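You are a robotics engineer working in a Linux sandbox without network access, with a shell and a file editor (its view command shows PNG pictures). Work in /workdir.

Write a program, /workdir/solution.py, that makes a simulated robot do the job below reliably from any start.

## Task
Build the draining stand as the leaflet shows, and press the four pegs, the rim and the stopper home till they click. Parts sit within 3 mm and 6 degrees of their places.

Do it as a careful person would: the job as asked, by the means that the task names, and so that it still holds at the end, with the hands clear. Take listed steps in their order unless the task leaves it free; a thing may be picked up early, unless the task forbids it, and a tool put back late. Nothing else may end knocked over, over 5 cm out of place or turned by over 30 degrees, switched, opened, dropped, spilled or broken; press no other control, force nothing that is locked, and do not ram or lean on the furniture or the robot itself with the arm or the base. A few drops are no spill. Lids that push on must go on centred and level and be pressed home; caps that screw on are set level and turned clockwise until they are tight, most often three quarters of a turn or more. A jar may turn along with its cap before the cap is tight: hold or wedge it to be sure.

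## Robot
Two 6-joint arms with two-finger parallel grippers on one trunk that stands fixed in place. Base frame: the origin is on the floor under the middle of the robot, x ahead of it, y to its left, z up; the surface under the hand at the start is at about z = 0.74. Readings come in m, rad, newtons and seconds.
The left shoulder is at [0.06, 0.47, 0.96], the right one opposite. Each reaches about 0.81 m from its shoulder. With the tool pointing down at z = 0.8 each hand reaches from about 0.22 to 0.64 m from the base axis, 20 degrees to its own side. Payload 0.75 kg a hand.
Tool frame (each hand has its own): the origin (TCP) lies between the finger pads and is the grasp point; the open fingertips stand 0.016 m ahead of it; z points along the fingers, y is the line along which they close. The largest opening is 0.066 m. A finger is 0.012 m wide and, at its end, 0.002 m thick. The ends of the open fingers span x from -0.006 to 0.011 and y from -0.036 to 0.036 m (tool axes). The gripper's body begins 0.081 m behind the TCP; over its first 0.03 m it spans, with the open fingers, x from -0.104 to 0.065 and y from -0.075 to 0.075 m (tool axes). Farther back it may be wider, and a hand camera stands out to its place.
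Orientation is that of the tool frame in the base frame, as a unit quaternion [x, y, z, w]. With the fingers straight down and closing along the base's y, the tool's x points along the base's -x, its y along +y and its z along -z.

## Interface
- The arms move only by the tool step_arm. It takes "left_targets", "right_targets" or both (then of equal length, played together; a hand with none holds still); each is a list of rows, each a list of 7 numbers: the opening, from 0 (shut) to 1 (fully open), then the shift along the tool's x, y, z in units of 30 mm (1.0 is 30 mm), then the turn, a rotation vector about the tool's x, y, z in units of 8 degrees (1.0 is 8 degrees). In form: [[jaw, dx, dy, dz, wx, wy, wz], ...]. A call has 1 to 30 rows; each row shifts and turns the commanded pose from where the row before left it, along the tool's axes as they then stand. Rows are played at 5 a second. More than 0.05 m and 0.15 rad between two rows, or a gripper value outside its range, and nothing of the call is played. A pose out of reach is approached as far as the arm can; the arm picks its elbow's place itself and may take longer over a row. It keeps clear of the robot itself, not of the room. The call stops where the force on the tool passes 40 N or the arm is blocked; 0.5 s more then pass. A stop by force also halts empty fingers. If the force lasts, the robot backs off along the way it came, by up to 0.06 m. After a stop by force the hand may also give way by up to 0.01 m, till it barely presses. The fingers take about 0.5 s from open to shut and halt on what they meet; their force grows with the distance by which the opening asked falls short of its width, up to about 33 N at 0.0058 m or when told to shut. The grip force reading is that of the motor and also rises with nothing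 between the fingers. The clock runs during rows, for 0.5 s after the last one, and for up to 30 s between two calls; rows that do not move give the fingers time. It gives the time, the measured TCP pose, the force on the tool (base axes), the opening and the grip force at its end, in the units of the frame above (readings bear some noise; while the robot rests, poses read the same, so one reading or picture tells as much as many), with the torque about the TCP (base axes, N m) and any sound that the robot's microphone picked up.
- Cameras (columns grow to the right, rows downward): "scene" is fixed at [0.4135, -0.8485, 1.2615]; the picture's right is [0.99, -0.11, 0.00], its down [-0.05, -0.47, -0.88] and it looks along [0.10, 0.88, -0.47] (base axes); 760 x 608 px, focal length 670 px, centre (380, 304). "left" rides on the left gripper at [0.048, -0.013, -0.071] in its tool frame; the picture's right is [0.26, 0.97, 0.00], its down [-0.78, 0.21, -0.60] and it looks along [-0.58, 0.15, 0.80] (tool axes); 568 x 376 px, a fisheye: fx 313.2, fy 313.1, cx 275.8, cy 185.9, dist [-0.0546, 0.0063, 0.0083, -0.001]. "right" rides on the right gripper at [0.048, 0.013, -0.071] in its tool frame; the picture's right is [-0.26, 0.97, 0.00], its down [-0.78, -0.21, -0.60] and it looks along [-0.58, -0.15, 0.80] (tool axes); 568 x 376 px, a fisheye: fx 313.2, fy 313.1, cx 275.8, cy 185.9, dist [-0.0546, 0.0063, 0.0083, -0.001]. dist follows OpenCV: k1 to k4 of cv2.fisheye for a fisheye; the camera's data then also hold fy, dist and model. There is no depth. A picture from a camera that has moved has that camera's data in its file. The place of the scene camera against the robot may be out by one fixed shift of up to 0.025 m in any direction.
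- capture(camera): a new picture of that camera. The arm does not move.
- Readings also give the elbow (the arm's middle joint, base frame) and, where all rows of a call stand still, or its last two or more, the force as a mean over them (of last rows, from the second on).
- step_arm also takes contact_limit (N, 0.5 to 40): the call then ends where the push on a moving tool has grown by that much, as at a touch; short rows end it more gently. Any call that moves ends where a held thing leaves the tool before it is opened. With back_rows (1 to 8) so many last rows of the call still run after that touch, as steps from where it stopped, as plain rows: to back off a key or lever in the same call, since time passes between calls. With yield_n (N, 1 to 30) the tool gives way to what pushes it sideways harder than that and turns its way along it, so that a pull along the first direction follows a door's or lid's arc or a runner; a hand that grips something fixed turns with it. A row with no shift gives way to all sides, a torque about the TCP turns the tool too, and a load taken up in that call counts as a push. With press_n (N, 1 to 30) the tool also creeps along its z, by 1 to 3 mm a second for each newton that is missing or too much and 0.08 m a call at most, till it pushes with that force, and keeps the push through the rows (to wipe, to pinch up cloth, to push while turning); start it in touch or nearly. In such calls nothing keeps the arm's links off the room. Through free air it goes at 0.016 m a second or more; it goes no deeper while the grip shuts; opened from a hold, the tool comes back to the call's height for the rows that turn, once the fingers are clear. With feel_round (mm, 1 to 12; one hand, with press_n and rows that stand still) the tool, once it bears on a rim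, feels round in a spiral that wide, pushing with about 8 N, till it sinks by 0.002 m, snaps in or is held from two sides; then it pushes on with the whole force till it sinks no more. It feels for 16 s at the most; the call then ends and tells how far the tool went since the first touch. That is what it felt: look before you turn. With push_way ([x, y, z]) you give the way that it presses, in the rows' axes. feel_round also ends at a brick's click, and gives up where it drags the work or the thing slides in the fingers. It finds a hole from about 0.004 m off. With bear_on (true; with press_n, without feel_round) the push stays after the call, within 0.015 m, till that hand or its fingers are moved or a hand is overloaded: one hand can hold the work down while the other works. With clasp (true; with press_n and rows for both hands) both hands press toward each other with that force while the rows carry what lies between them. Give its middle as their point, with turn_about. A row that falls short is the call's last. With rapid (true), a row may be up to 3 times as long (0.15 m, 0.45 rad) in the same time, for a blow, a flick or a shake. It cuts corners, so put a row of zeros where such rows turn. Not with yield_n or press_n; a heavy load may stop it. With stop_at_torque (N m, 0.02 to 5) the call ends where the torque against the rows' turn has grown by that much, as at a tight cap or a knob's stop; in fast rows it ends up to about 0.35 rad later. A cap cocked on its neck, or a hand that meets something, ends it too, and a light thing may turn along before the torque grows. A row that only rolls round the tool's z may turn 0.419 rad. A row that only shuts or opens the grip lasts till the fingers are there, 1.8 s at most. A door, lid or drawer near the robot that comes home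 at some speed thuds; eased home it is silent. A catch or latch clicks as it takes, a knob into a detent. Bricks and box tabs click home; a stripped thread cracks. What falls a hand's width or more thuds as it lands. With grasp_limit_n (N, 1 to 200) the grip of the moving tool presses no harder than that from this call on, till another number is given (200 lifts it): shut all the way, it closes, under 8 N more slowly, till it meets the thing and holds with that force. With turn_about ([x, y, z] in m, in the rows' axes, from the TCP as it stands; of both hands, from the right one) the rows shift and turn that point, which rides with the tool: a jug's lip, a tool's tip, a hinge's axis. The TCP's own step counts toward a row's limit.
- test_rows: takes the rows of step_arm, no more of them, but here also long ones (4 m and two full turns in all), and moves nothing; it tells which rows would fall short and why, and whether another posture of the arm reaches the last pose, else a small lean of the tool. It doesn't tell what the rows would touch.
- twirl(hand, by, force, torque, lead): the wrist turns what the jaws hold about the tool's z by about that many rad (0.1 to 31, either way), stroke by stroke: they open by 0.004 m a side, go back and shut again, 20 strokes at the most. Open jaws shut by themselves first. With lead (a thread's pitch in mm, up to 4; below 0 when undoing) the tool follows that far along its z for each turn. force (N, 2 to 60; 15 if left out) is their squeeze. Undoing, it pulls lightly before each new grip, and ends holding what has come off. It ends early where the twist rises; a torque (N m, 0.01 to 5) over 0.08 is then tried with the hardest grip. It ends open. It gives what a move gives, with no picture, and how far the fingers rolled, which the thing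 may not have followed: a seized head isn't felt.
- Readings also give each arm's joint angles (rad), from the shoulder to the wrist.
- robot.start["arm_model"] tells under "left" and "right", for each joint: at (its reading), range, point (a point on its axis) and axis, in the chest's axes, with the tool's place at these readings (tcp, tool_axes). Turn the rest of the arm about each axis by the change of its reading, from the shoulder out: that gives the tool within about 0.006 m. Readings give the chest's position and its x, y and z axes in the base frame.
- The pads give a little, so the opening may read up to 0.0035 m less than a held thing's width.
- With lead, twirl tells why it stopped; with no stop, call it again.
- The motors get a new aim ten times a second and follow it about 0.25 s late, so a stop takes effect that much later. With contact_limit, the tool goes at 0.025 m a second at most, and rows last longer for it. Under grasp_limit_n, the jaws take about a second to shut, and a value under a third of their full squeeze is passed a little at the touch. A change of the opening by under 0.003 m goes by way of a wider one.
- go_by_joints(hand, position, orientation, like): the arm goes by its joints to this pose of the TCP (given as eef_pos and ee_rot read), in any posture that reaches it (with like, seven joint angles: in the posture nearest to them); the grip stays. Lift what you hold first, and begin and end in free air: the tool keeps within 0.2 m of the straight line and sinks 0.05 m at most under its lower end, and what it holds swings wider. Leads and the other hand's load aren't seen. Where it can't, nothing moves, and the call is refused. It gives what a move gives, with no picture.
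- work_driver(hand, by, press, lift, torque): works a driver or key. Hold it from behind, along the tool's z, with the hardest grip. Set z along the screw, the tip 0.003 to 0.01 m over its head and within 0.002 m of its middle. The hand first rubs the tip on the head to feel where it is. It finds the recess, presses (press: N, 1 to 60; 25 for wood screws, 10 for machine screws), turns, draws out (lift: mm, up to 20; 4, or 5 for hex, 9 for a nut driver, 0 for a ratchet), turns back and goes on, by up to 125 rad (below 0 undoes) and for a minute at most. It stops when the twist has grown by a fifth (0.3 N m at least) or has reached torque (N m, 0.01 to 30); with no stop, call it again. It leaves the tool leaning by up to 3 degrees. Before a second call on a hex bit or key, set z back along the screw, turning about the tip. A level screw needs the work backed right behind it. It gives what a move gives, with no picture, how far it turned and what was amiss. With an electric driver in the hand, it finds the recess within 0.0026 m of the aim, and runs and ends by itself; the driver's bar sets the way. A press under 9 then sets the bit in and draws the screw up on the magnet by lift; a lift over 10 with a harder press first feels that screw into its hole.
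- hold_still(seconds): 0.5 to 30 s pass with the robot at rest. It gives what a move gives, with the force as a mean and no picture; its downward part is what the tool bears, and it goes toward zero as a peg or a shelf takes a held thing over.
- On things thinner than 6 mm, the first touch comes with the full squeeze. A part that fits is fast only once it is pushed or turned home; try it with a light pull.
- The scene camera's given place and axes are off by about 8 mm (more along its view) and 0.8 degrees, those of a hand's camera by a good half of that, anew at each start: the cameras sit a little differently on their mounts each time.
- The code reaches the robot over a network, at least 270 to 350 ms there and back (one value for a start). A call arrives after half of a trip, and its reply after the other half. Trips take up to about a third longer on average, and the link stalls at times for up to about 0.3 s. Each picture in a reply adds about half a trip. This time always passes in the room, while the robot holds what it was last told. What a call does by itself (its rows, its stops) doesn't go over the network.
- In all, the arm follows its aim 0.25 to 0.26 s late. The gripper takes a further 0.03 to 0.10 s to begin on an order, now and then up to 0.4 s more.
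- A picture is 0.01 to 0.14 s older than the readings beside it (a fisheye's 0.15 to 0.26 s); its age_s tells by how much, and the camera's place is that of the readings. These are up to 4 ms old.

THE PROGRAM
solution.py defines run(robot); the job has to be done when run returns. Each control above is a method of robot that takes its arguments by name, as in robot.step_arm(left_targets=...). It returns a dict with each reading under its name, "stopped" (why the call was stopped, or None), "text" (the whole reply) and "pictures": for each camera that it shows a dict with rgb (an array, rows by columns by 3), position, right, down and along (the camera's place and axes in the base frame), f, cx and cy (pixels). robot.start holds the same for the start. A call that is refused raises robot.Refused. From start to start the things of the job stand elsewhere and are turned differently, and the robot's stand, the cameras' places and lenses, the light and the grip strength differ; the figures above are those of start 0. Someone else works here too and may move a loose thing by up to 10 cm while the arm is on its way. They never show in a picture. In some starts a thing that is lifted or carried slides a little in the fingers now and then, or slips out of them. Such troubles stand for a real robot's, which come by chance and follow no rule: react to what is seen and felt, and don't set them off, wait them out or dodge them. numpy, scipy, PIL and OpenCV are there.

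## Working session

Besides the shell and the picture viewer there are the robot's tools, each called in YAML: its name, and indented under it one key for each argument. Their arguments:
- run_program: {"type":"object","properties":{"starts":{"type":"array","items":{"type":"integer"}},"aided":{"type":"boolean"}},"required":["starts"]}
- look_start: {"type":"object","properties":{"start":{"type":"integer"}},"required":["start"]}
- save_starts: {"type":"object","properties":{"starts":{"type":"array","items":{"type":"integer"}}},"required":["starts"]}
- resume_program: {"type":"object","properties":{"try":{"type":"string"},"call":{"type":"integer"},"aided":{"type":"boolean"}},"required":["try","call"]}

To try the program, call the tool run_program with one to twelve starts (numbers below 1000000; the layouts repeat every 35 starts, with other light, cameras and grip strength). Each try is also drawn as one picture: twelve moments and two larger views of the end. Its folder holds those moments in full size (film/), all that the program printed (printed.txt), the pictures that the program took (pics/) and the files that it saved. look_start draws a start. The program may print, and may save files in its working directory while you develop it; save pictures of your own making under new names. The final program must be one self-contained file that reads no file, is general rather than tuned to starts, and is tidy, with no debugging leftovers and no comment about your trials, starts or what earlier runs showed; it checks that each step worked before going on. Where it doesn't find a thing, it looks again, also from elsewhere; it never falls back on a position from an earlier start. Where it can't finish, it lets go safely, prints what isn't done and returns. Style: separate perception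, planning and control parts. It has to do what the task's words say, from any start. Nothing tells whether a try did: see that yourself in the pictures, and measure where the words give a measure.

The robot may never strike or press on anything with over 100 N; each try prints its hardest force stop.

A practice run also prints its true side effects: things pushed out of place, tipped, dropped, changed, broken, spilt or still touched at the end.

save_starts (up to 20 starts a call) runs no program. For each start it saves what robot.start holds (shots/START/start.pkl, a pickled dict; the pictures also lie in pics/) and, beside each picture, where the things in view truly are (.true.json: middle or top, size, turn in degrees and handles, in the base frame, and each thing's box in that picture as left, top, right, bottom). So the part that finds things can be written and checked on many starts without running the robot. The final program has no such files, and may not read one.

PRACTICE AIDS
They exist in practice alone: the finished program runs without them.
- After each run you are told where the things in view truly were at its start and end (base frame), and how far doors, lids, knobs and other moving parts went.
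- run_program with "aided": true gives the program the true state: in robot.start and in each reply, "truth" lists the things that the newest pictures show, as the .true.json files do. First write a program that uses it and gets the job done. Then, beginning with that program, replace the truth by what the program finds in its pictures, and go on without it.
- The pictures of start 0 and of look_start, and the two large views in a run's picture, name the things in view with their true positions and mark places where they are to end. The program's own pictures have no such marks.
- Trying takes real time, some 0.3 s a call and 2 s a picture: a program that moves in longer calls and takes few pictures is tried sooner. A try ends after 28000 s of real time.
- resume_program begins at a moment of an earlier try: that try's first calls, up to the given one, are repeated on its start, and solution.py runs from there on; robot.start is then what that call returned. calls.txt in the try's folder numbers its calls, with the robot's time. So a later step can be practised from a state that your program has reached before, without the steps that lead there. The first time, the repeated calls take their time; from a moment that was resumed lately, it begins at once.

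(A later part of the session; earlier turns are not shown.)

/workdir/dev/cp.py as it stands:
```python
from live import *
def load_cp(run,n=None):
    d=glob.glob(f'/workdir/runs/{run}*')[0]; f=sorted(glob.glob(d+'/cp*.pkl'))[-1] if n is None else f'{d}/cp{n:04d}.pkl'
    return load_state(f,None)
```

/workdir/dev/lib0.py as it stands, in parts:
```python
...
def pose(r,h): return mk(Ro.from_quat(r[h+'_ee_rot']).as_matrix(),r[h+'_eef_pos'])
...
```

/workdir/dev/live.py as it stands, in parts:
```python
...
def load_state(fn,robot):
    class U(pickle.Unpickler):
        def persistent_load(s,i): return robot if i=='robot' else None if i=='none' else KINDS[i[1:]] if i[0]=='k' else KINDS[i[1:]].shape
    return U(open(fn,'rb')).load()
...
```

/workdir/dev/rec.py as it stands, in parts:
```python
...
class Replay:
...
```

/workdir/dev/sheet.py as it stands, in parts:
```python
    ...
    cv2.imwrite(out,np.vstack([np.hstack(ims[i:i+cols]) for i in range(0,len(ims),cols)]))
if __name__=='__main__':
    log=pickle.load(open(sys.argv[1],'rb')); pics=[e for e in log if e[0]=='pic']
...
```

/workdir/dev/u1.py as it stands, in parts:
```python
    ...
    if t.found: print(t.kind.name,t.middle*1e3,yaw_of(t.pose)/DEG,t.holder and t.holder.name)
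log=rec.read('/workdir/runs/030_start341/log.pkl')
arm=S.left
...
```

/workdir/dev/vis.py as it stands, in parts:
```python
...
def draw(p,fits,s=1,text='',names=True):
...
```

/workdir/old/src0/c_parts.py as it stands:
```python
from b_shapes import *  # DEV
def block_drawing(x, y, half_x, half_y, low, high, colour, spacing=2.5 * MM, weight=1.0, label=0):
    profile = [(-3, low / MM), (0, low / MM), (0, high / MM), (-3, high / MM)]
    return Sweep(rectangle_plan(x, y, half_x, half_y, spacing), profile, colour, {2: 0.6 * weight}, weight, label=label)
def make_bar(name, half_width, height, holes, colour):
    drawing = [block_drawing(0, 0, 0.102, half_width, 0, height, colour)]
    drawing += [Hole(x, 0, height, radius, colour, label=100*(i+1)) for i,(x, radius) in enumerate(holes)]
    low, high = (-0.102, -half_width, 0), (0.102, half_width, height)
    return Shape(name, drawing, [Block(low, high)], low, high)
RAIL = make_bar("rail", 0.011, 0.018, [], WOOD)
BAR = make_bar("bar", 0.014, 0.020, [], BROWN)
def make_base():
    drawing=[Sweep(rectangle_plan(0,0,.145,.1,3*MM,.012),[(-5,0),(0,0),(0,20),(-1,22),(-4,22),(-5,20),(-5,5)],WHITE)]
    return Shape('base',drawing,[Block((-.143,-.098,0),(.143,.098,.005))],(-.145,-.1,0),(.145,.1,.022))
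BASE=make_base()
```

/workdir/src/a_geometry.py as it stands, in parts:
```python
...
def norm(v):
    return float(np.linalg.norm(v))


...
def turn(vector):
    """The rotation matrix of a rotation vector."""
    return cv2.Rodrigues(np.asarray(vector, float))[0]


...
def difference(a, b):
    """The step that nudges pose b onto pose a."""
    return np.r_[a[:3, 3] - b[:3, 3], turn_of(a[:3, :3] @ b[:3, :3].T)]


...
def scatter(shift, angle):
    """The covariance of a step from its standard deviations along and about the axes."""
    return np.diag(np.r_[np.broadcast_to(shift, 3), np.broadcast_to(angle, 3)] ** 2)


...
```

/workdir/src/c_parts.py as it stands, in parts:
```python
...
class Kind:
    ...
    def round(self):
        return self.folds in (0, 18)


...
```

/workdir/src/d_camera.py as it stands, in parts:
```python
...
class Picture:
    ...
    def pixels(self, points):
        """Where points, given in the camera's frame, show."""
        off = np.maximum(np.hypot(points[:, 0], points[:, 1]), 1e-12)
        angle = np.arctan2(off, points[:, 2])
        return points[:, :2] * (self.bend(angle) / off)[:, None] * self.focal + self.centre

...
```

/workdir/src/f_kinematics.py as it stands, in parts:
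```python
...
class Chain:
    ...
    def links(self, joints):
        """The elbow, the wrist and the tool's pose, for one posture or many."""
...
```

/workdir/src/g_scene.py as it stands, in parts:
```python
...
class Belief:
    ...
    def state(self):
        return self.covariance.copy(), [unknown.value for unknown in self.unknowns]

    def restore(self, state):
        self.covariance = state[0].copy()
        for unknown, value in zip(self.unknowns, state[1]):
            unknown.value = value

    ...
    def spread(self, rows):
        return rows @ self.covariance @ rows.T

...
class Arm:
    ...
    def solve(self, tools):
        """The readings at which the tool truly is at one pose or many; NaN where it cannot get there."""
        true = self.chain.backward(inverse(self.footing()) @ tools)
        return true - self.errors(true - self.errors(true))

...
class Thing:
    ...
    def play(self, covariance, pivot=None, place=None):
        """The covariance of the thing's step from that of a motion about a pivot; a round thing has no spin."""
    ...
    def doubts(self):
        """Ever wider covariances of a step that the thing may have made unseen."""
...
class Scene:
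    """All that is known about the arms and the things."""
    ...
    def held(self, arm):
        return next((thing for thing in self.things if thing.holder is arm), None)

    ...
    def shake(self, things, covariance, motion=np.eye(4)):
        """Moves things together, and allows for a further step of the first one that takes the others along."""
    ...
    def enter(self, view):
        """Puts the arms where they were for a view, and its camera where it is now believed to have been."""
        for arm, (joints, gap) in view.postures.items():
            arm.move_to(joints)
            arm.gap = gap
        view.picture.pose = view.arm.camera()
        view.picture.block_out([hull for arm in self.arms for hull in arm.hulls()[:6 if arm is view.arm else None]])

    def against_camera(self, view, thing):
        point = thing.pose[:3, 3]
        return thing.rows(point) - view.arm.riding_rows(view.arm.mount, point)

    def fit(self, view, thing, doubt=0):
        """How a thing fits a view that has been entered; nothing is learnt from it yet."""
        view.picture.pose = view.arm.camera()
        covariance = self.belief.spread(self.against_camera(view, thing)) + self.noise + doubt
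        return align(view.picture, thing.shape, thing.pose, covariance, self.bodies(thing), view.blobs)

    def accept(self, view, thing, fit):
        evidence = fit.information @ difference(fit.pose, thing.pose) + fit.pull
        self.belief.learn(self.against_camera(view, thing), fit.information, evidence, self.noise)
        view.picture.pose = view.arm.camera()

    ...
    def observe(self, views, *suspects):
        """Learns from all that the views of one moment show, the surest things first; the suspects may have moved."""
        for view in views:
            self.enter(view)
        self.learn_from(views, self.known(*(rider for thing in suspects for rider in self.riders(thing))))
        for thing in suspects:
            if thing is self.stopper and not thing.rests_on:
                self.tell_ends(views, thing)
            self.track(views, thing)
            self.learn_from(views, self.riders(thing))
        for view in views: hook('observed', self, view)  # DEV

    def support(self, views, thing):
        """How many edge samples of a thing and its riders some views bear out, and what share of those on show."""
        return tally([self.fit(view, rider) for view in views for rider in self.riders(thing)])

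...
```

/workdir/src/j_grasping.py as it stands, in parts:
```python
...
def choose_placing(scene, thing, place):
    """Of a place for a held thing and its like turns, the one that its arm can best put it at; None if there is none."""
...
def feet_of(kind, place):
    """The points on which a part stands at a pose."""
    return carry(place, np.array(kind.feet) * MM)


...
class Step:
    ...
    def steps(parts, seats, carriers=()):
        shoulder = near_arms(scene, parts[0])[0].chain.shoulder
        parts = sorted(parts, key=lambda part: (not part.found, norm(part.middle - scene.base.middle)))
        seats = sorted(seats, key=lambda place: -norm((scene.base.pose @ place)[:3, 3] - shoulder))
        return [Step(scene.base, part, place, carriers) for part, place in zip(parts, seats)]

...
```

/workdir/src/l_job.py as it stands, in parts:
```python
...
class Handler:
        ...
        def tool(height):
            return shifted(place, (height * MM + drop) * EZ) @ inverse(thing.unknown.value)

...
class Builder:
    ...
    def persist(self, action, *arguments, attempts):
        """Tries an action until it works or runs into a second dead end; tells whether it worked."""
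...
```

```bash
cd /workdir && cat src/c_parts.py | sed -n 1,265p | cut -c1-190; cat dev/jobs.py; cat mk.py
```

```text
from b_shapes import *  # DEV
# ======================================================================================
# The kit and the gripper, in millimetres.
# ======================================================================================


def slab(half_x, half_y, low, high, colour, spacing=3.1, x=0, y=0, outline=(OUTLINE, 1.0), crease=0.6):
    profile = [(-3, low), (0, low), (0, high), (-3, high)]
    return Sweep(rectangle(half_x, half_y, spacing, 0, x, y), profile, colour, {2: crease} if crease else None, outline)


def mat_shape(half_x=158.8, half_y=398.0, thickness=12.0):
    return Shape([slab(half_x, half_y, -thickness, 0, BLUE, 6.3, crease=0)], [Block(half_x, half_y, -thickness, 0)])


def hoop_holder_shape(half_x=50.0, half_y=105.0, wall=30.0, height=22.0):
    middles = (wall / 2 - half_x, half_x - wall / 2)
    return Shape([slab(wall / 2, half_y, 0, height, WOOD, 3.3, x) for x in middles],
                 [Block(wall / 2, half_y, 0, height, x) for x in middles] + [Block(half_x, half_y, 0, 4)])


def peg_holder_shape(half_x=25.0, half_y=95.0, height=22.0):
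    return Shape([slab(half_x, half_y, 0, height, WOOD, 3.3)], [Block(half_x, half_y, 0, height)])


def base_shape(half_x=145.0, half_y=100.0, corner=13.0, wall=17.0, undercut=3.1, floor=6.5,
               row_x=-33.9, rail_y=36.7, bar_y=-62.0, stud=3.7, stud_top=19.6,
               cup_x=103.9, cup_y=44.8, cup=32.6, cup_bore=28.6, cup_top=19.4,
               spout_x=103.8, spout_y=-54.7, spout_bore=4.0, spout_top=19.3):
    studs = [(row_x + end, y) for end in (-92, 92) for y in (rail_y - 35, rail_y + 35, bar_y)] + [(cup_x, cup_y)]
    side = [(-5, 0), (-undercut, 0), (0, wall - 2), (-1, wall), (-4, wall)]
    drawing = [Sweep(rectangle(half_x, half_y, 3.1, corner), side, WHITE),
               Sweep(circle(60, cup_x, cup_y), [(cup, floor), (cup, cup_top), (cup_bore, cup_top), (cup_bore, floor)],
                     WHITE, {1: 0.4, 2: 0.4}, None),
               Holes([(spout_x, spout_y, spout_top)], EZ, spout_bore, WHITE, count=24)]
    drawing += [Sweep(circle(10, x, y), [(stud, floor), (stud, stud_top), (0, stud_top)], WHITE, {1: 0.3}, None) for x, y in studs]
    solids = [Block(half_x - 4, half_y - 4, 0, floor), Tube(cup_bore, cup, 0, cup_top, cup_x, cup_y),
              Tube(0, 7, 0, spout_top - 1, spout_x, spout_y)]
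    solids += [Block(2, half_y - 5, 3, wall - 0.5, side * (half_x - 2.5)) for side in (1, -1)]
    solids += [Block(half_x - 5, 2, 3, wall - 0.5, 0, side * (half_y - 2.5)) for side in (1, -1)]
    return Shape(drawing, solids + [Tube(0, 4, 0, stud_top, x, y) for x, y in studs])


def drilled_shape(half_y, height, holes, hole, end_hole, sunk, colour):
    mouths = Holes([(x, 0, height - sunk) for x in (*holes, -92, 92)], EZ, [hole] * len(holes) + [end_hole] * 2, colour)
    return Shape([slab(102, half_y, 0, height, colour, 2.6), mouths], [Block(102, half_y, 0, height)])


RAIL_HOLES = (-70, -42, -14, 14, 42, 70)
BAR_HOLES = (-66, -22, 22, 66)


def rail_shape(half_y=11.0, height=18.0, hole=4.36, end_hole=4.33, sunk=1.0):
    return drilled_shape(half_y, height, RAIL_HOLES, hole, end_hole, sunk, WOOD)


def bar_shape(half_y=14.0, height=20.0, hole=6.32, end_hole=4.35, sunk=0.7):
    return drilled_shape(half_y, height, BAR_HOLES, hole, end_hole, sunk, BROWN)


def hoop_shape(half=35.0, wire=4.0, top=90.0):
    spring = top - wire - half
    leg, angle = np.linspace(3, spring, 20), np.linspace(0, np.pi, 42)[1:-1]
    line = np.vstack([np.c_[0 * leg - half, 0 * leg, leg], np.c_[-half * np.cos(angle), 0 * angle, spring + half * np.sin(angle)],
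                      np.c_[0 * leg + half, 0 * leg, leg[::-1]]])
    feet = [Sweep(circle(10, x), [(0, 0), (wire - 1, 0), (wire, 1)], GREEN) for x in (-half, half)]
    return Shape([Wire(line, wire, GREEN)] + feet, [Beads(line, wire)])


def peg_shape(shaft=6.0, cap=6.9, cap_low=85.0, cap_high=96.5, tip=3.9, length=100.0, point=4.5):
    return Shape([Sweep(circle(16), [(0, 0), (point, 0), (shaft, 2), (shaft, cap_low)], WOOD),
                  Sweep(circle(20), [(shaft, cap_low), (cap, cap_low), (cap, cap_high), (tip, length), (0, length)], GREEN)],
                 [Tube(0, shaft, 0, length - 2), Tube(0, cap, cap_low, cap_high), Tube(0, tip, 0, length)])


def grid_shape(radius=24.5, ring=20.0, hub=8.8, bore=4.5, height=7.8):
    return Shape([Sweep(circle(56), [(ring, 0), (radius, 0), (radius, height), (ring, height)], GREEN, {2: 0.5}),
                  Sweep(circle(40), [(radius, height), (ring, height), (ring, 0)], GREEN, {1: 0.6}, None),
                  Sweep(circle(20), [(hub, 0), (hub, height), (bore, height), (bore, 0)], GREEN, {1: 0.5, 2: 1.0}, None)],
                 [Tube(0, radius, 0, height - 0.5)])


def sleeve_shape(radius=28.5, bore=25.5, height=85.0, first_row=20.5, row_pitch=11.0, spot=2.0):
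    bearings = [(k + row / 2) * 2 * np.pi / 18 for row in range(5) for k in range(18)]
    axes = np.c_[np.cos(bearings), np.sin(bearings), np.zeros(90)]
    centres = radius * axes + np.outer(np.repeat(first_row + row_pitch * np.arange(5), 18), EZ)
    wall = [(bore, 1), (bore, 0), (radius, 0), (radius, height), (bore, height), (bore, height - 1)]
    return Shape([Sweep(circle(64), wall, STEEL, {1: 0.5, 2: 0.5, 3: 1.0, 4: 1.0}, (SEAM, 0.25)),
                  Holes(centres, axes, spot, STEEL, SPOT, 0.7, 4)], [Tube(bore, radius, 0, height)])


def rim_shape(flange=28.8, spigot=25.0, bore=22.0, shoulder=7.3, height=15.4):
    profile = [(bore, 1), (bore, 0), (spigot, 0), (spigot, shoulder), (flange, shoulder), (flange, height), (bore, height), (bore, 1)]
    return Shape([Sweep(circle(56), profile, GREEN, {5: 0.6}, (OUTLINE, 1.0)),
                  Sweep(circle(48), [(flange, height), (bore, height), (bore, 0)], GREEN, {1: 0.7}, None)],
                 [Tube(bore, spigot, 0, height), Tube(bore, flange, shoulder, height)])


def stopper_shape(radius=12.0, top=9.6, height=20.0, shoulder=17.6, bore=7.3):
    return Shape([Sweep(circle(36), [(bore, 0), (radius, 0), (radius, shoulder), (top, height), (0, height)], BLACK),
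                  Holes([(0, 0, 0)], -EZ, bore, BLACK, weight=0.7)], [Tube(0, radius, 0, shoulder), Tube(0, top, 0, height)])


UPRIGHT, ON_SIDE, UPTURNED = about_x(0), about_x(np.pi / 2), about_x(np.pi)


@dataclass
class Hold:
    """A place to grip a thing: a point on it, the width there, and how far past it the fingertips go.

    The fingers close along the y of the hold's axes. They come down its z, or lean about its y.
    From a shallow hold they sink on a little, as far as what lies under the thing lets them.
    To a skewed hold they come turned by the skew, and the thing turns to their pads as they shut.
    """
    point: tuple
    width: float
    depth: float
    cost: float = 0.0
    axes: np.ndarray = field(default_factory=UPRIGHT.copy)
    skew: np.ndarray = field(default_factory=UPRIGHT.copy)

    @property
    def shallow(self):
        return self.depth < 2

    def yielding(self):
        """The motion of the thing, in its own frame, as the fingers shut."""
        point = pose(np.array(self.point) * MM, self.axes)
        return point @ pose(rotation=self.skew) @ inverse(point)


@dataclass(eq=False)
class Kind:
    """A kind of thing. folds: how often it looks the same in a turn about z (0: round)."""
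    name: str
    shape: Shape
    colour: int
    folds: int
    rests: tuple = (UPRIGHT,)           # how it may lie on a level surface, the handiest way first
    holds: tuple = ()
    fallen_holds: tuple = ()            # further ones, for when it does not stand upright
    entry: float = 0.0                  # mm from where it first meets its seat to where it is home
    clicks: bool = False
    feet: tuple = ((0, 0, 0),)          # the points that have to meet the seat
    drop: float = 0.0                   # mm above its seat at which the fingers have no more room and let go
    topples: float = 0.0                # a tilt from which it falls upright, if it cannot be turned back otherwise

    @property
    def round(self):
        return self.folds in (0, 18)


def bar_kind(name, shape, colour):
    """A bar is gripped across, best in its middle; by its top alone where it lies close to the mat's edge."""
    width, height = 2 * shape.high[1] / MM, shape.high[2] / MM
    holds = (*(Hold((x, 0, height / 2 + 1), width, 5, abs(x) / 25) for x in (0, -14, 14, -28, 28, -42, 42)),
             *(Hold((x, 0, height - 1.5), width, 2.5, 1.2 + abs(x) / 20) for x in (0, -14, 14)))
    fallen = tuple(Hold((x, -side * (width / 2 - 4), height / 2), height, 3, abs(x) / 25, about_x(side * np.pi / 2))
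                   for x in (0, -28, 28) for side in (1, -1))
    return Kind(name, shape, colour, 2, (UPRIGHT, ON_SIDE), holds, fallen, 14, feet=((-92, 0, 0), (92, 0, 0)), topples=40 * DEG)


def hoop_kind():
    """A hoop is gripped at its top; a fallen one by a leg, or else anywhere round its wire."""
    holds = tuple(Hold((0, 0, 86), 8, 7, abs(roll) / 70, about_x(roll * DEG)) for roll in (0, -18, 18, -32, 32))
    leg = about_y(np.pi / 2)
    stations = (((35, 0, 50), leg, 1.0), ((35, 0, 22), leg, 1.6), ((24.7, 0, 75.7), about_y(np.pi / 4), 1.6), ((0, 0, 86), UPRIGHT, 1.6))
    fallen = (*(Hold(point, 8, 1.5, cost, axes @ about_x(k * np.pi / 4)) for point, axes, cost in stations for k in range(8)),
              *(Hold((35, 0, 50), 8, -1.5, 1.1, leg @ about_x(side * np.pi / 2)) for side in (1, -1)))
    return Kind("hoop", hoop_shape(), GREEN, 2, (ON_SIDE,), holds, fallen, 17.5, feet=((-35, 0, 0), (35, 0, 0)))


MAT = Kind("mat", mat_shape(), BLUE, 2)
HOOP_HOLDER = Kind("hoop holder", hoop_holder_shape(), WOOD, 2)
PEG_HOLDER = Kind("peg holder", peg_holder_shape(), WOOD, 2)
BASE = Kind("base", base_shape(), WHITE, 1)
RAIL, BAR, HOOP = bar_kind("rail", rail_shape(), WOOD), bar_kind("peg bar", bar_shape(), BROWN), hoop_kind()
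PEG = Kind("peg", peg_shape(), WOOD, 0, (ON_SIDE,), (Hold((0, 0, 91), 13.8, 4), Hold((0, 0, 74), 12, 4, 0.2)),
           (Hold((0, 0, 74), 12, 0.5, 0.6), *(Hold((0, 0, z), 12, 3, 1.0) for z in (55, 35, 15))), 16, True)
GRID = Kind("grid", grid_shape(), GREEN, 0, holds=(Hold((0, 0, 4.8), 49, 2.5), Hold((0, 0, 7.3), 49, 2.5, 0.3)), entry=14, drop=11.5)
SLEEVE = Kind("sleeve", sleeve_shape(), STEEL, 18, (UPRIGHT, ON_SIDE), (Hold((0, 0, 72), 57, 6), Hold((0, 0, 52), 57, 6, 0.3)),
              (Hold((0, 0, 13), 57, 6, 0.1), Hold((0, 0, 33), 57, 6, 0.3)), 14)
RIM = Kind("rim", rim_shape(), GREEN, 0, (UPRIGHT, UPTURNED), (Hold((0, 0, 12), 57.6, 3),),
           (Hold((0, 0, 11), 57.6, 1), Hold((0, 0, 9.5), 57.6, 1, 0.2)), 7.5, True, topples=72 * DEG)
STOPPER = Kind("stopper", stopper_shape(), BLACK, 0, (UPRIGHT, ON_SIDE, UPTURNED), (Hold((0, 0, 12), 24, 4),), entry=14, clicks=True)

CARRIERS = (BASE, HOOP_HOLDER, PEG_HOLDER)

WALL_HOLDS = [Hold((x, y, 12.5), 4, 3.5, axes=about_z(facing)) for x, y, facing in
              ((0, -97.5, 0), (0, 97.5, 0), (-143, 0, np.pi / 2), (143, 0, np.pi / 2))]

# The leaflet's easel, from the middle of its front edge: the sheet's half width and lean, and its room with some to spare.
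SHEET_HALF, SHEET_LEAN = 215, 30 * DEG
EASEL = Shape([], [Hull(np.array([(x, y, z) for x, z in ((0, 0), (90, 290), (200, 290), (200, 0)) for y in (-235, 218)]) * MM)])

# In the mat's frame: the wall, the side table and the table's front edge.
SURROUNDINGS = (Shape([], [Block(900, 100, -12, 900, 0, 702)]), Shape([], [Block(500, 200, -12, 130, 350, -785)]))
TABLE_FRONT = -0.18

# How the kit is laid out: roughly where the mat lies, the base and the holders on the mat, the hoops and pegs in their holders.
MAT_PLACE = pose((0.48, 0.05, 0.752))
BASE_PLACE = flat_pose(0.0457, 0, 0, -np.pi / 2)
HOOP_HOLDER_PLACE, PEG_HOLDER_PLACE = pose((0.0707, 0.2798, 0)), pose((0.1057, -0.2797, 0))
HOOP_SLOTS = [pose((0, (36 * k - 90) * MM, 4 * MM)) for k in range(6)]
PEG_SLOTS = [pose((0, (67.5 - 45 * k) * MM, 4 * MM)) for k in range(4)]

# Where the parts belong, in the frame of the base.
FLOOR, ROW_X, RAIL_Y, BAR_Y, CUP, SPOUT = 6.8, -34.1, 36.8, -61.8, (103.9, 44.8), (103.8, -54.7)


def seat(x, y, z, yaw=0.0):
    return flat_pose(x * MM, y * MM, z * MM, yaw)


RAIL_SEATS = [seat(ROW_X, RAIL_Y + side, FLOOR) for side in (35, -35)]
HOOP_SEATS = [seat(ROW_X + x, RAIL_Y, FLOOR + 0.7, np.pi / 2) for x in RAIL_HOLES[::-1]]
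GRID_SEAT = SLEEVE_SEAT = seat(*CUP, FLOOR)
RIM_SEAT = seat(*CUP, FLOOR + 77.5)
STOPPER_SEAT = seat(*SPOUT, FLOOR)
BAR_SEAT = seat(ROW_X, BAR_Y, FLOOR)
PEG_SEATS = [seat(ROW_X + x, BAR_Y, FLOOR + 3.9) for x in BAR_HOLES]

TABLE_TOP = 0.74
MAT_TOP = TABLE_TOP + 0.012

OPENING = 0.066
FINGER_END = 15.6 * MM
PINCH = np.array([4, 0, 11]) * MM       # the middle of the fingertips' pads in the tool's frame


def corners(half_x, half_y, low, high, x=0, y=0):
    return np.array(list(itertools.product((x - half_x, x + half_x), (y - half_y, y + half_y), (low, high))), float)


def finger_hulls(gap):
    """Both fingers as the corners of convex pieces, in the tool's frame."""
    middle = [(x, y, -35) for x in (-19.2, 19.1) for y in (5, 24)]
    wedge = [(x, y, 15.6) for x in (-1, 8.9) for y in (0, 2)] + middle
    angle = np.arange(12) * np.pi / 6
    bulge = [(x, y, z) for x, z in (*zip(15 + 13.5 * np.cos(angle), -51.5 + 13.5 * np.sin(angle)), (23.1, -44)) for y in (7, 26.2)]
    root = middle + [(x, y, -85) for x in (-30, 20) for y in (7, 26.2)]
    return [(np.array(piece) * MM + (0, gap / 2, 0)) * (1, side, 1) for piece in (wedge, bulge, root) for side in (1, -1)]


def body_hulls(side):
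    """The slide, the housing, the motor and the hand's camera; side is 1 for the left hand."""
    camera = [(x, (y - 14) * side, z) for x, z in ((65, -80), (52, -69), (54, -93), (24, -84), (24, -90)) for y in (-10, 10)]
    return [corners(*box) * MM for box in ((24, 72, -111, -81), (29, 24, -140, -83, -75), (32, 32, -200, -111))] + [np.array(camera) * MM]


class FingerEdges:
    """The outlines of the open fingers as their own camera sees them."""

    def edges(self, eye):
        lines = (((8.87, 2.1, 15.6), (19.1, 24, -35), 14, (0, 1, 1)), ((8.87, 0.07, 15.6), (-1, 0.07, 15.6), 5, (0, -1, 1)),
                 ((-1, 0.07, 15.6), (-19, 5, -35), 14, (0, -1, 0)))
        pieces = []
        for (a, b, count, outward), side in itertools.product(lines, (1, -1)):
            mirror, way = np.array([1, side, 1]), np.subtract(b, a)
            points = (a + np.linspace(0.1, 0.85, count)[:, None] * way) * MM + (0, OPENING / 2, 0)
            pieces.append(Edges.of(points * mirror, unit(way) * mirror, -unit(outward) * mirror, BLACK, OUTLINE))
        return pieces


FINGERS = Shape([FingerEdges()], [Block(1, 1, -200, -199)])
from live import *
def drops(B,p=0.6,kinds=None,which=(0,1,2),most=9):
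    inject(B,p,kinds)
    if not B.stretches: B.persist(B.take_stock,attempts=2)
    try:
        skip=set()
        for _ in range(26):
            step=next((st for k in which for st in B.stretches[k] if not st.done and st not in skip and all(c.done for c in st.carriers)),None)
            if step is None: break
            hook('checkpoint',B,step.part)
            if not B.persist(B.mount,step,attempts=most):
                hook('checkpoint',B,step.part); hook('say','GIVEN UP'); print('GIVEN UP',step.part.kind.name); skip.add(step)
                B.persist(B.finish,attempts=2)
                B.scene.things=[t for t in B.scene.things if t.found]
    finally: B.persist(B.finish,attempts=2)
def late(B): drops(B,0.8,None,(1,2))
def early(B): drops(B,0.7,[HOOP],(0,))
def mixed(B): (early if int(abs(B.scene.left.joints[0])*1e4)%3==0 else late)(B)
def tell(B,words=('sleeve',)):
    R=B.crew.hands[B.scene.left].robot
    for t in R.capture(camera='scene').get('truth') or []:
        if any(w in t['name'] for w in words): print({k:v for k,v in t.items() if k!='box'})
def rimtest(B):
    tell(B); B.scene.sleeve.turn_over(); B.scene.sleeve.toppled=True; B.stretches[1].pop(); drops(B,0,[],(1,)); tell(B)

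def two_hoops(B):
    B.persist(B.take_stock,attempts=3)
    for step in B.steps()[:4]:
        hook('checkpoint',B,step.part)
        if not B.persist(B.mount,step,attempts=2): break
"""mk.py            -> dev stub for a whole run
mk.py RUN CALL [job] -> dev stub that resumes from a checkpoint
mk.py final      -> the self-contained program"""
import sys,glob,re
a=sys.argv[1:]
if a[:1]==['final']:
    text='\n\n'.join(''.join(l for l in open(f) if not l.rstrip().endswith('# DEV')).strip('\n')+'\n' for f in sorted(glob.glob('/workdir/src/[a-z]_*.py')))
    text=re.sub(r'\n{4,}','\n\n\n',text)
    text=text.replace('surprise: float','surprise: float').replace('float(np.sqrt(moved @ pull)),\n               )','float(np.sqrt(moved @ pull)))')
    open(a[1] if len(a)>1 else '/workdir/solution.py','w').write(text)
else:
    args=''
    if a:
        d=glob.glob(f'/workdir/runs/{a[0]}*')[0]; args=f", resume='{d}/cp{int(a[1]):04d}.pkl', base={a[1]}"
        if len(a)>2: args+=f", job=__import__('jobs').{a[2]}"
    open('/workdir/solution.py','w').write(f"import sys; sys.path[:0]=['/workdir/dev','/workdir/src']\nimport live\ndef run(robot):\n    live.go(robot{args})\n")
```

```bash
cd /workdir && cat > dev/u2.py <<'E'
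from cp import *
import sys
def replay(run,cpn,upto,stop):
    d=glob.glob(f'/workdir/runs/{run}*')[0]
    R=rec.Replay(d+'/log.pkl',upto); R.n=cpn
    B=load_state(f'{d}/cp{cpn:04d}.pkl',R); views=[]
    def on(name,*a):
        if name=='say': print(R.n,a[0])
        if name=='observed': views.append(a[1])
    HOOKS[:]=[on]
    try: stop(B)
    except rec.End: pass
    return B,views
if __name__=='__main__':
    B,views=replay('030',128,138,lambda B:B.persist(B.mount,B.steps()[3],attempts=2))
    S=B.scene; hoop=S.held(S.left); st=B.steps()[3]
    print('held',difference(hoop.unknown.value,np.eye(4))*1e3)
    print('hoop',hoop.middle*1e3,feet_of(HOOP,hoop.pose)*1e3)
    ims=[]
    for v in views[-2:]:
        S.enter(v)
        for doubt in (0,hoop.play(scatter(5*MM,6*DEG))):
            f=S.fit(v,hoop,doubt); print(v.arm.name,f.agreement,f.found,difference(f.pose,hoop.pose)*np.repeat([1e3,1/DEG],3),(feet_of(HOOP,f.pose)-feet_of(HOOP,hoop.pose)).ravel()*1e3)
            im=draw(v.picture,{hoop:f},3); c=(f.overlay.pixels.mean(0)*3).astype(int); x=np.clip(c[0]-400,0,im.shape[1]-800); y=np.clip(c[1]-400,0,im.shape[0]-800); ims.append(im[y:y+800,x:x+800])
    cv2.imwrite('/workdir/v/u2.jpg',np.vstack([np.hstack(ims[:2]),np.hstack(ims[2:])]))
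    for v in views:
        print(v.arm.name,[(t.kind.name,round(f.agreement,2),int(f.found),round(f.surprise,1)) for t,f in v.fits.items() if f])
E
cd dev && python u2.py | cut -c1-420
```

```text
128  grip hoop left cost 1.0 (0, 0, 86) lean 27 gap 25
130    MOVED hoop [ 0.64  1.55 -1.22  1.27  0.15 -0.24] 55 0.85 -> 63 0.93
132    settle [0.06 0.12 0.35]
133    gripped 6.9 of 8
136    watch 0.60 -> 0.69
held [   30.76    27.12    83.96    40.95 -2787.25   449.17]
hoop [519.79  17.24 837.11] [[486.33  16.62 791.45]
 [556.29  17.51 793.84]]
left 0.8666666666666667 52.0 [ 0.   -0.04 -0.03 -0.02  0.02  0.04] [ 0.   -0.06 -0.02  0.   -0.02 -0.05]
left 0.8688524590163934 53.0 [-2.88 -0.23 -2.6  -0.12  4.12  0.06] [-2.87 -0.27 -0.08 -2.88 -0.2  -5.12]
right 0.6818181818181818 75.0 [-0.04 -0.1   0.04  0.08 -0.02 -0.15] [-0.04 -0.01  0.03 -0.04 -0.19  0.05]
right 1.0 110.0 [-0.9  -3.58 -0.15 -2.14  0.64 -1.61] [-0.91 -2.64  0.24 -0.89 -4.53 -0.54]
left [('base', np.float64(1.0), 14, 0.8), ('mat', np.float64(0.99), 77, 1.7), ('hoop holder', np.float64(0.84), 113, 2.4), ('hoop', np.float64(0.93), 63, 0.5), ('hoop', np.float64(0.87), 110, 1.5), ('hoop', np.float64(0.9), 113, 1.6), ('hoop', np.float64(0.87), 90, 0.6), ('hoop', np.float64(0.91), 53, 1.0)]
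left [('base', np.float64(1.0), 22, 0.8), ('mat', np.float64(1.0), 74, 1.5), ('hoop holder', np.float64(0.78), 99, 2.3), ('hoop', np.float64(0.9), 115, 2.1), ('hoop', np.float64(0.94), 116, 1.1), ('hoop', np.float64(0.86), 85, 1.2), ('hoop', np.float64(0.93), 54, 0.7), ('hoop', np.float64(0.85), 53, 1.9)]
left [('mat', np.float64(0.89), 79, 0.9), ('hoop holder', np.float64(0.96), 66, 1.6), ('peg holder', np.float64(0.56), 22, 0.7), ('hoop', np.float64(0.94), 33, 0.4), ('peg', np.float64(0.98), 43, 0.7), ('base', np.float64(0.98), 117, 2.5), ('rail', np.float64(0.89), 122, 1.5), ('rail', np.float64(0.94), 234, 1.8), ('hoop', np.float64(0.81), 68, 2.3), ('hoop', np.float64(0.85), 52, 0.5)]
right [('mat', np.float64(0.82), 84, 1.8), ('hoop holder', np.float64(0.75), 60, 0.5), ('peg bar', np.float64(0.49), 30, 1.1), ('hoop', np.float64(0.91), 30, 0.1), ('hoop', np.float64(0.55), 6, 0.2), ('hoop', np.float64(0.8), 8, 0.2), ('base', np.float64(0.96), 156, 1.5), ('rail', np.float64(0.61), 154, 1.6), ('rail', np.float64(0.93), 216, 2.0), ('hoop', np.float64(0.96), 114, 1.6), ('hoop', np.float64(0.67), 75, 3.
```

```bash
cd /workdir && cat > dev/u3.py <<'E'
from u2 import *
import g_scene
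old=Scene.track
def track(self,views,thing):
    if thing.kind is HOOP and thing.holder and len(views)==2:
        before=self.belief.state(); p0=thing.pose
        show=lambda:[(round(f.agreement,2),int(f.found),round(f.surprise,1)) for v in views for f in [self.fit(v,thing)] if f]
        sd=lambda v:np.sqrt(np.diag(self.belief.spread(self.against_camera(v,thing))))*np.repeat([1e3,1/DEG],3)
        print('start',show(),sd(views[0]),sd(views[1]))
        for (wide,doubt),view in itertools.product(enumerate(thing.doubts()),views):
            self.belief.restore(before); fit=self.fit(view,thing,doubt)
            self.shake([thing],doubt); self.accept(view,thing,fit)
            print(wide,view.arm.name,round(fit.agreement,2),round(fit.surprise,1),show(),(feet_of(HOOP,thing.pose)-feet_of(HOOP,p0)).ravel()*1e3,self.support(views,thing))
        self.belief.restore(before)
    old(self,views,thing)
Scene.track=track
B,views=replay('030',128,156,lambda B:B.persist(B.mount,B.steps()[3],attempts=2))
E
cd dev && python u3.py | cut -c1-320
```

```text
128  grip hoop left cost 1.0 (0, 0, 86) lean 27 gap 25
130    MOVED hoop [ 0.64  1.55 -1.22  1.27  0.15 -0.24] 55 0.85 -> 63 0.93
132    settle [0.06 0.12 0.35]
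133    gripped 6.9 of 8
136    watch 0.60 -> 0.69
start [(np.float64(0.85), 52, 0.5), (np.float64(1.0), 112, 4.2)] [4.14 1.11 1.51 0.72 3.65 0.92] [4.14 1.11 1.52 0.72 3.65 0.93]
0 left 0.88 0.3 [(np.float64(0.88), 53, 0.4), (np.float64(0.67), 75, 3.3)] [-1.8   0.08  0.87 -1.83  0.03 -1.09] (np.float64(128.0), np.float64(0.7441860465116279))
0 right 1.0 1.9 [(np.float64(1.0), 45, 2.5), (np.float64(1.0), 111, 0.5)] [-0.02 -2.02  1.88 -0.04 -4.38  3.52] (np.float64(156.0), np.float64(1.0))
1 left 0.88 0.9 [(np.float64(0.88), 53, 0.6), (np.float64(0.66), 73, 3.8)] [ -8.98   0.33   5.72 -10.     0.1   -5.99] (np.float64(126.0), np.float64(0.7368421052631579))
1 right 1.0 1.1 [(np.float64(1.0), 45, 1.8), (np.float64(1.0), 111, 0.4)] [-0.1  -2.34  1.92 -0.12 -4.49  3.59] (np.float64(156.0), np.float64(1.0))
139    settle [-0.42  0.55 -0.15 -0.42  0.32 -0.15]
142    settle [-0.11  0.29 -1.04 -0.11  0.43 -1.12]
143    settle [-0.06 -1.37  2.8  -0.06 -1.14  2.85]
144    settle [0.33 0.44 1.93 0.33 0.24 2.19]
147    settle [-1.01  0.44  0.01 -1.01  0.43 -0.06]
148    settle [-1.23  0.23 -0.89 -1.23  0.21 -0.95]
149    settle [-1.18 -0.07 -0.6  -1.19 -0.13 -0.95]
Setback: the hoop does not enter its seat.
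151 SETBACK the hoop does not enter its seat
153    watch 0.60 -> 0.62
start [(np.float64(0.89), 55, 0.8), (np.float64(1.0), 116, 3.2)] [2.92 1.07 0.97 0.71 1.93 0.92] [2.92 1.08 0.98 0.71 1.93 0.92]
0 left 0.87 0.9 [(np.float64(0.87), 54, 0.7), (np.float64(0.71), 82, 2.6)] [ 0.1   0.38  0.21  0.09  0.2  -1.11] (np.float64(136.0), np.float64(0.7640449438202247))
0 right 0.99 1.1 [(np.float64(0.99), 46, 2.0), (np.float64(0.99), 116, 0.2)] [-0.48 -1.5   0.3  -0.49 -3.74 -0.43] (np.float64(162.73748549670523), np.float64(0.9923017408335685))
1 left 0.89 1.3 [(np.float64(0.9), 54, 0.6), (np.float64(0.7), 81, 3.4)] [-8.12  0.66  5.71 -9.4   0.36 -7.7 ] (np.float64(135.0), np.float64(0.7670454545454546))
1 right 0.99 0.5 [(np.float64(0.99), 46, 1.7), (np.float64(0.99), 116, 0.1)] [-0.51 -1.58  0.31 -0.51 -3.77 -0.41] (np.float64(162.74526445454367), np.float64(0.9923491735033151))
156    settle [-0.29 -0.77 -0.47 -0.29 -0.89 -0.58]
```

View /workdir/v/u2.jpg

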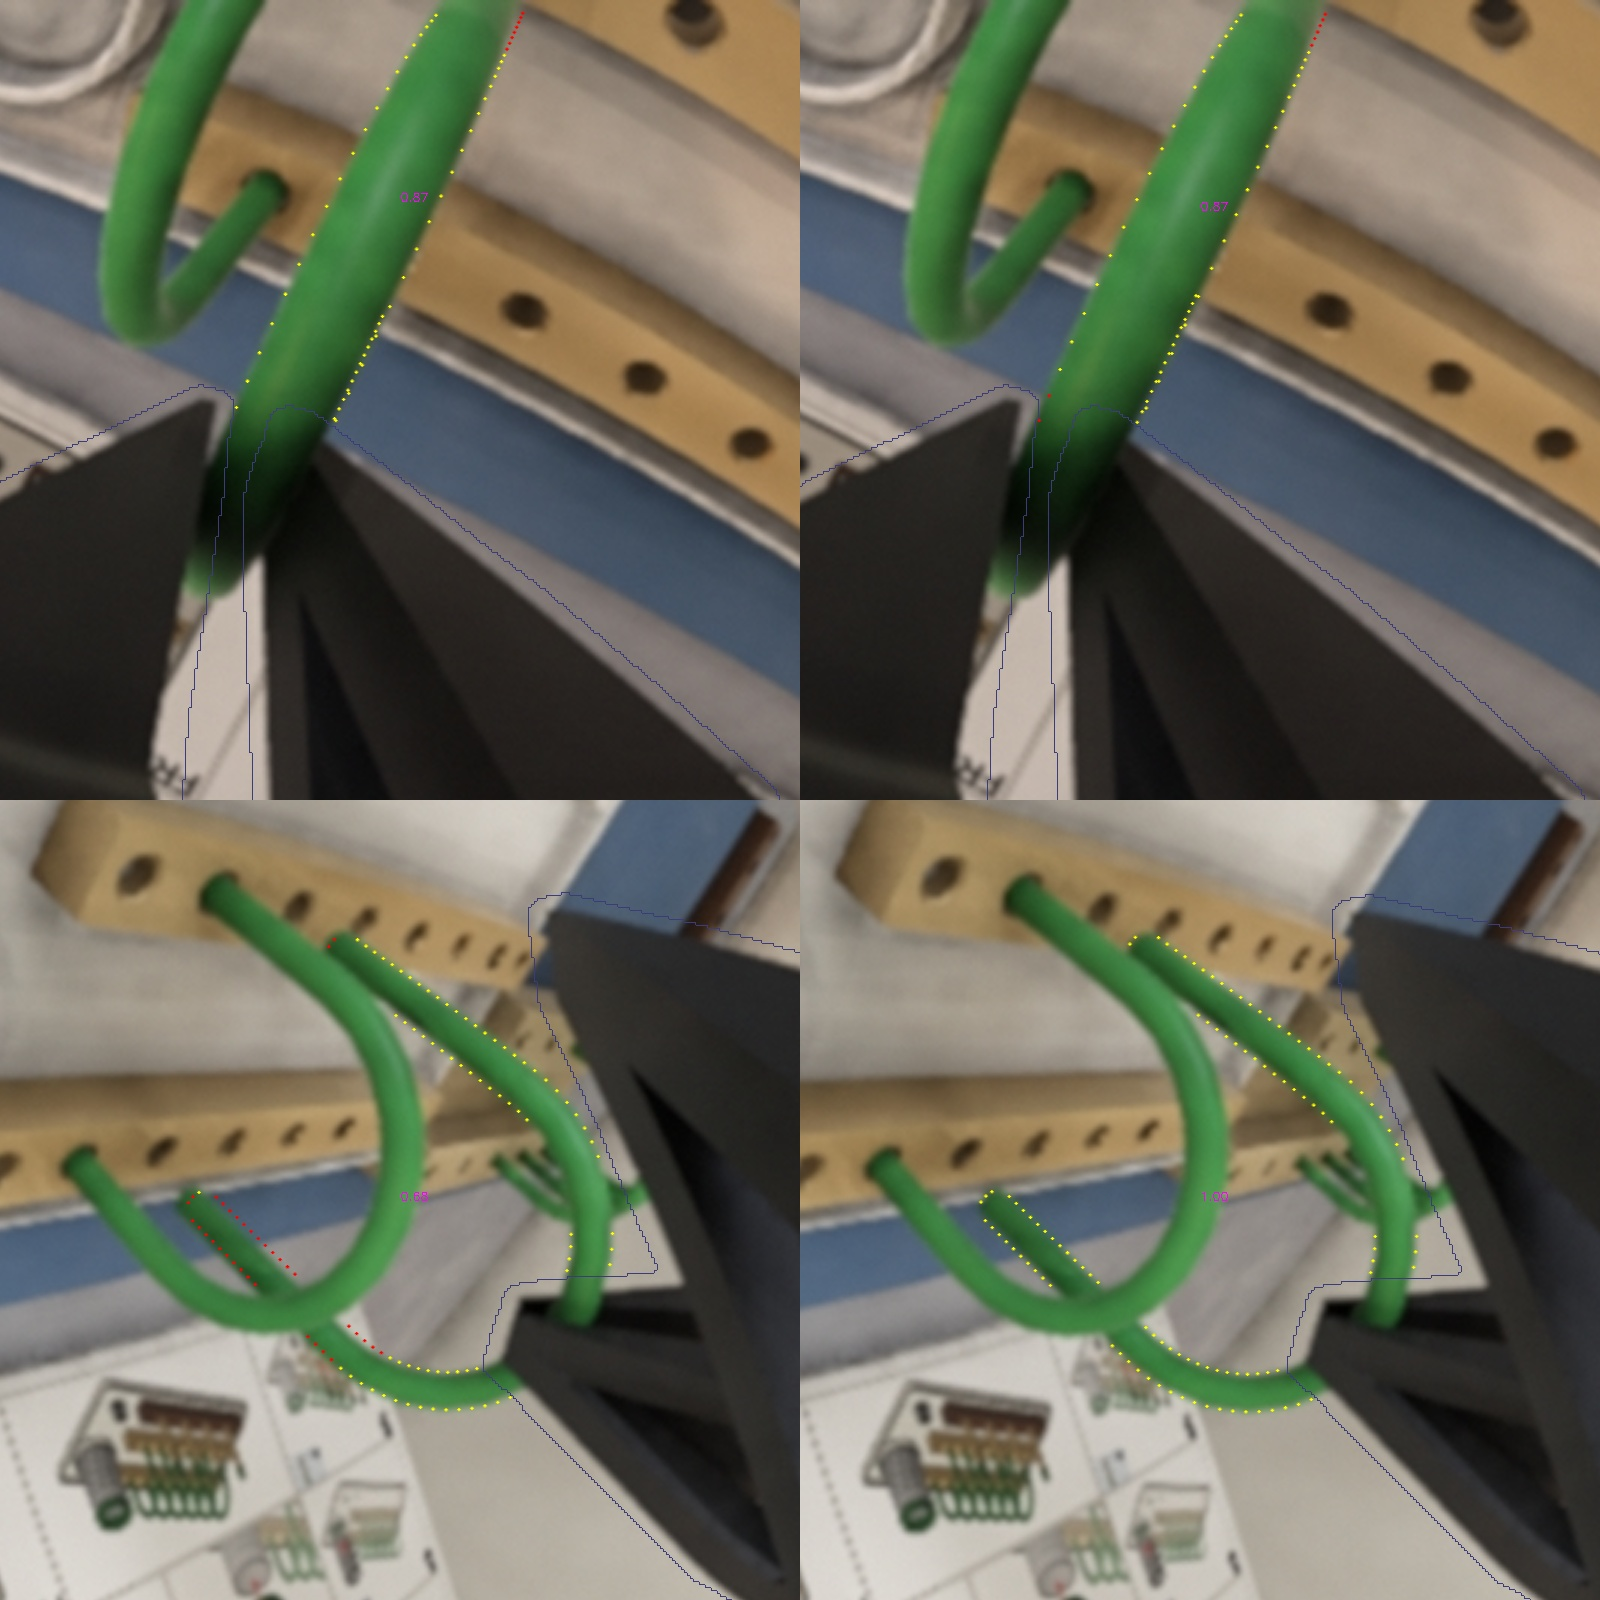

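```bash
cd /workdir && sed -n 258,281p src/l_job.py; cat > dev/u4.py <<'E'
from u2 import *
B,views=replay('030',101,114,lambda B:B.persist(B.mount,B.steps()[2],attempts=2))
S=B.scene; arm=S.left; hoop=S.held(arm); st=B.steps()[2]
span=lambda q:np.linalg.norm(arm.chain.links(q)[1]-arm.chain.shoulder,axis=-1)
print(arm.chain.upper+arm.chain.fore, arm.chain.limits)
v0=hoop.unknown.value.copy()
place=choose_placing(S,hoop,st.release_place)
for h in (0,32,35): print(h,span(arm.solve(st.tool(place,h))),arm.solve(st.tool(place,h)))
for ax in range(3):
  for a in (-8,-6,-4,-2,2,4,6,8):
    hoop.unknown.value=pose(PINCH)@pose(rotation=turn(np.eye(3)[ax]*a*DEG))@pose(-PINCH)@v0
    print(ax,a,choose_placing(S,hoop,st.release_place) is not None,round(float(span(arm.solve(st.tool(place,35)))),4),end=' | ')
  print()
E
cd dev && python u4.py | cut -c1-320; cd ..; ls runs/029_start341/pics | sed -n 60,140p | tr '\n' ' '
```

```text
        scene, part, kind, arm = self.scene, step.part, step.part.kind, step.part.holder
        idle = scene.other(arm)
        for elsewhere in (afresh, True):
            place = choose_placing(scene, part, step.release_place)
            if place is None:
                raise Setback(f"the {kind.name} cannot be put in as it is held")
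            over, *then = [arm.solve(step.tool(place, height)) for height in (kind.entry + 15, kind.drop, kind.drop + 35)]
            self.crew.go(arm, over, then=then)
            mouths = feet_of(kind, step.place) + (kind.entry + 3) * MM * EZ
            ring = np.vstack([np.zeros(3), 9 * AROUND[1:] + 6 * EZ, 6 * AROUND[1:] + 25 * EZ]) * MM
            self.crew.watch(idle, (mouths[:, None] + ring).reshape(-1, 3), [part], then, elsewhere)
            scene.shake([part], part.sliding(1 * MM, 2 * DEG))
            seen = self.crew.look([arm, idle], scene.base, part)
            hook('report', self, step, f'over {[t.kind.name for t in seen]}')  # DEV
            if scene.base not in seen and not self.crew.confirm([idle], scene.base):
                self.crew.seek(scene.base)
            elif part not in seen and not self.crew.confirm([arm], part):
                raise Setback(f"the {kind.name} is not seen in the hand")
            beside, _, lean = step.errors()
            if beside < 9 * MM and lean < 5 * DEG:
                return
        raise Setback(f"the {kind.name} does not come to hang over its seat")

    def enter(self, step, spread):
101  grip hoop left cost 1.5 (0, 0, 86) lean 27 gap 25
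105    settle [-0.57 -2.22  0.51]
106    settle [ 0.11 -0.97  0.68]
107    gripped 7.1 of 8
111    watch 0.00 -> 0.78
0.6058474026987123 [[-3.05  3.05]
 [-1.82  1.22]
 [ 0.03  3.11]
 [-3.05  3.05]
 [-1.83  2.2 ]
 [-3.05  3.05]]
0 0.5799559823160122 [0.8  0.95 0.78 0.01 0.97 0.88]
32 0.584987298462909 [0.8  0.92 0.72 0.02 1.05 0.87]
35 0.5855468037252443 [0.8  0.92 0.72 0.02 1.06 0.87]
0 -8 True 0.5648 | 0 -6 True 0.5698 | 0 -4 True 0.5749 | 0 -2 True 0.5802 | 0 2 True 0.591 | 0 4 True 0.5966 | 0 6 False 0.6023 | 0 8 False nan | 
1 -8 False 0.6049 | 1 -6 False 0.5999 | 1 -4 True 0.595 | 1 -2 True 0.5902 | 1 2 True 0.581 | 1 4 True 0.5766 | 1 6 True 0.5723 | 1 8 True 0.5682 | 
2 -8 True 0.5859 | 2 -6 True 0.5858 | 2 -4 True 0.5857 | 2 -2 True 0.5856 | 2 2 True 0.5854 | 2 4 True 0.5853 | 2 6 True 0.5852 | 2 8 True 0.5851 | 
098_left.png 099_right.json 099_right.png 103_left.json 103_left.png 108_left.json 108_left.png 114_left.json 114_left.png 115_right.json 115_right.png 121_left.json 121_left.png 122_right.json 122_right.png 125_left.json 125_left.png 131_left.json 131_left.png 136_left.json 136_left.png 137_right.json 137_right.png 139_left.json 139_left.png 149_left.json 149_left.png 151_right.json 151_right.png 153_left.json 153_left.png 157_left.json 157_left.png 160_left.json 160_left.png 162_left.json 162_left.png 165_right.json 165_right.png 167_right.json 167_right.png 169_right.json 169_right.png 173_left.json 173_left.png 175_left.json 175_left.png 177_left.json 177_left.png 179_right.json 179_right.png 181_right.json 181_right.png 184_right.json 184_right.png 187_left.json 187_left.png 189_left.json 189_left.png 191_left.json 191_left.png 194_left.json 194_left.png 196_left.json 196_left.png 198_left.json 198_left.png 200_left.json 200_left.png 202_left.json 202_left.png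 206_right.json 206_right.png 208_right.json 208_right.png 210_right.json 210_right.png 212_right.json 212_right.png 214_right.json 214_right.png 
```

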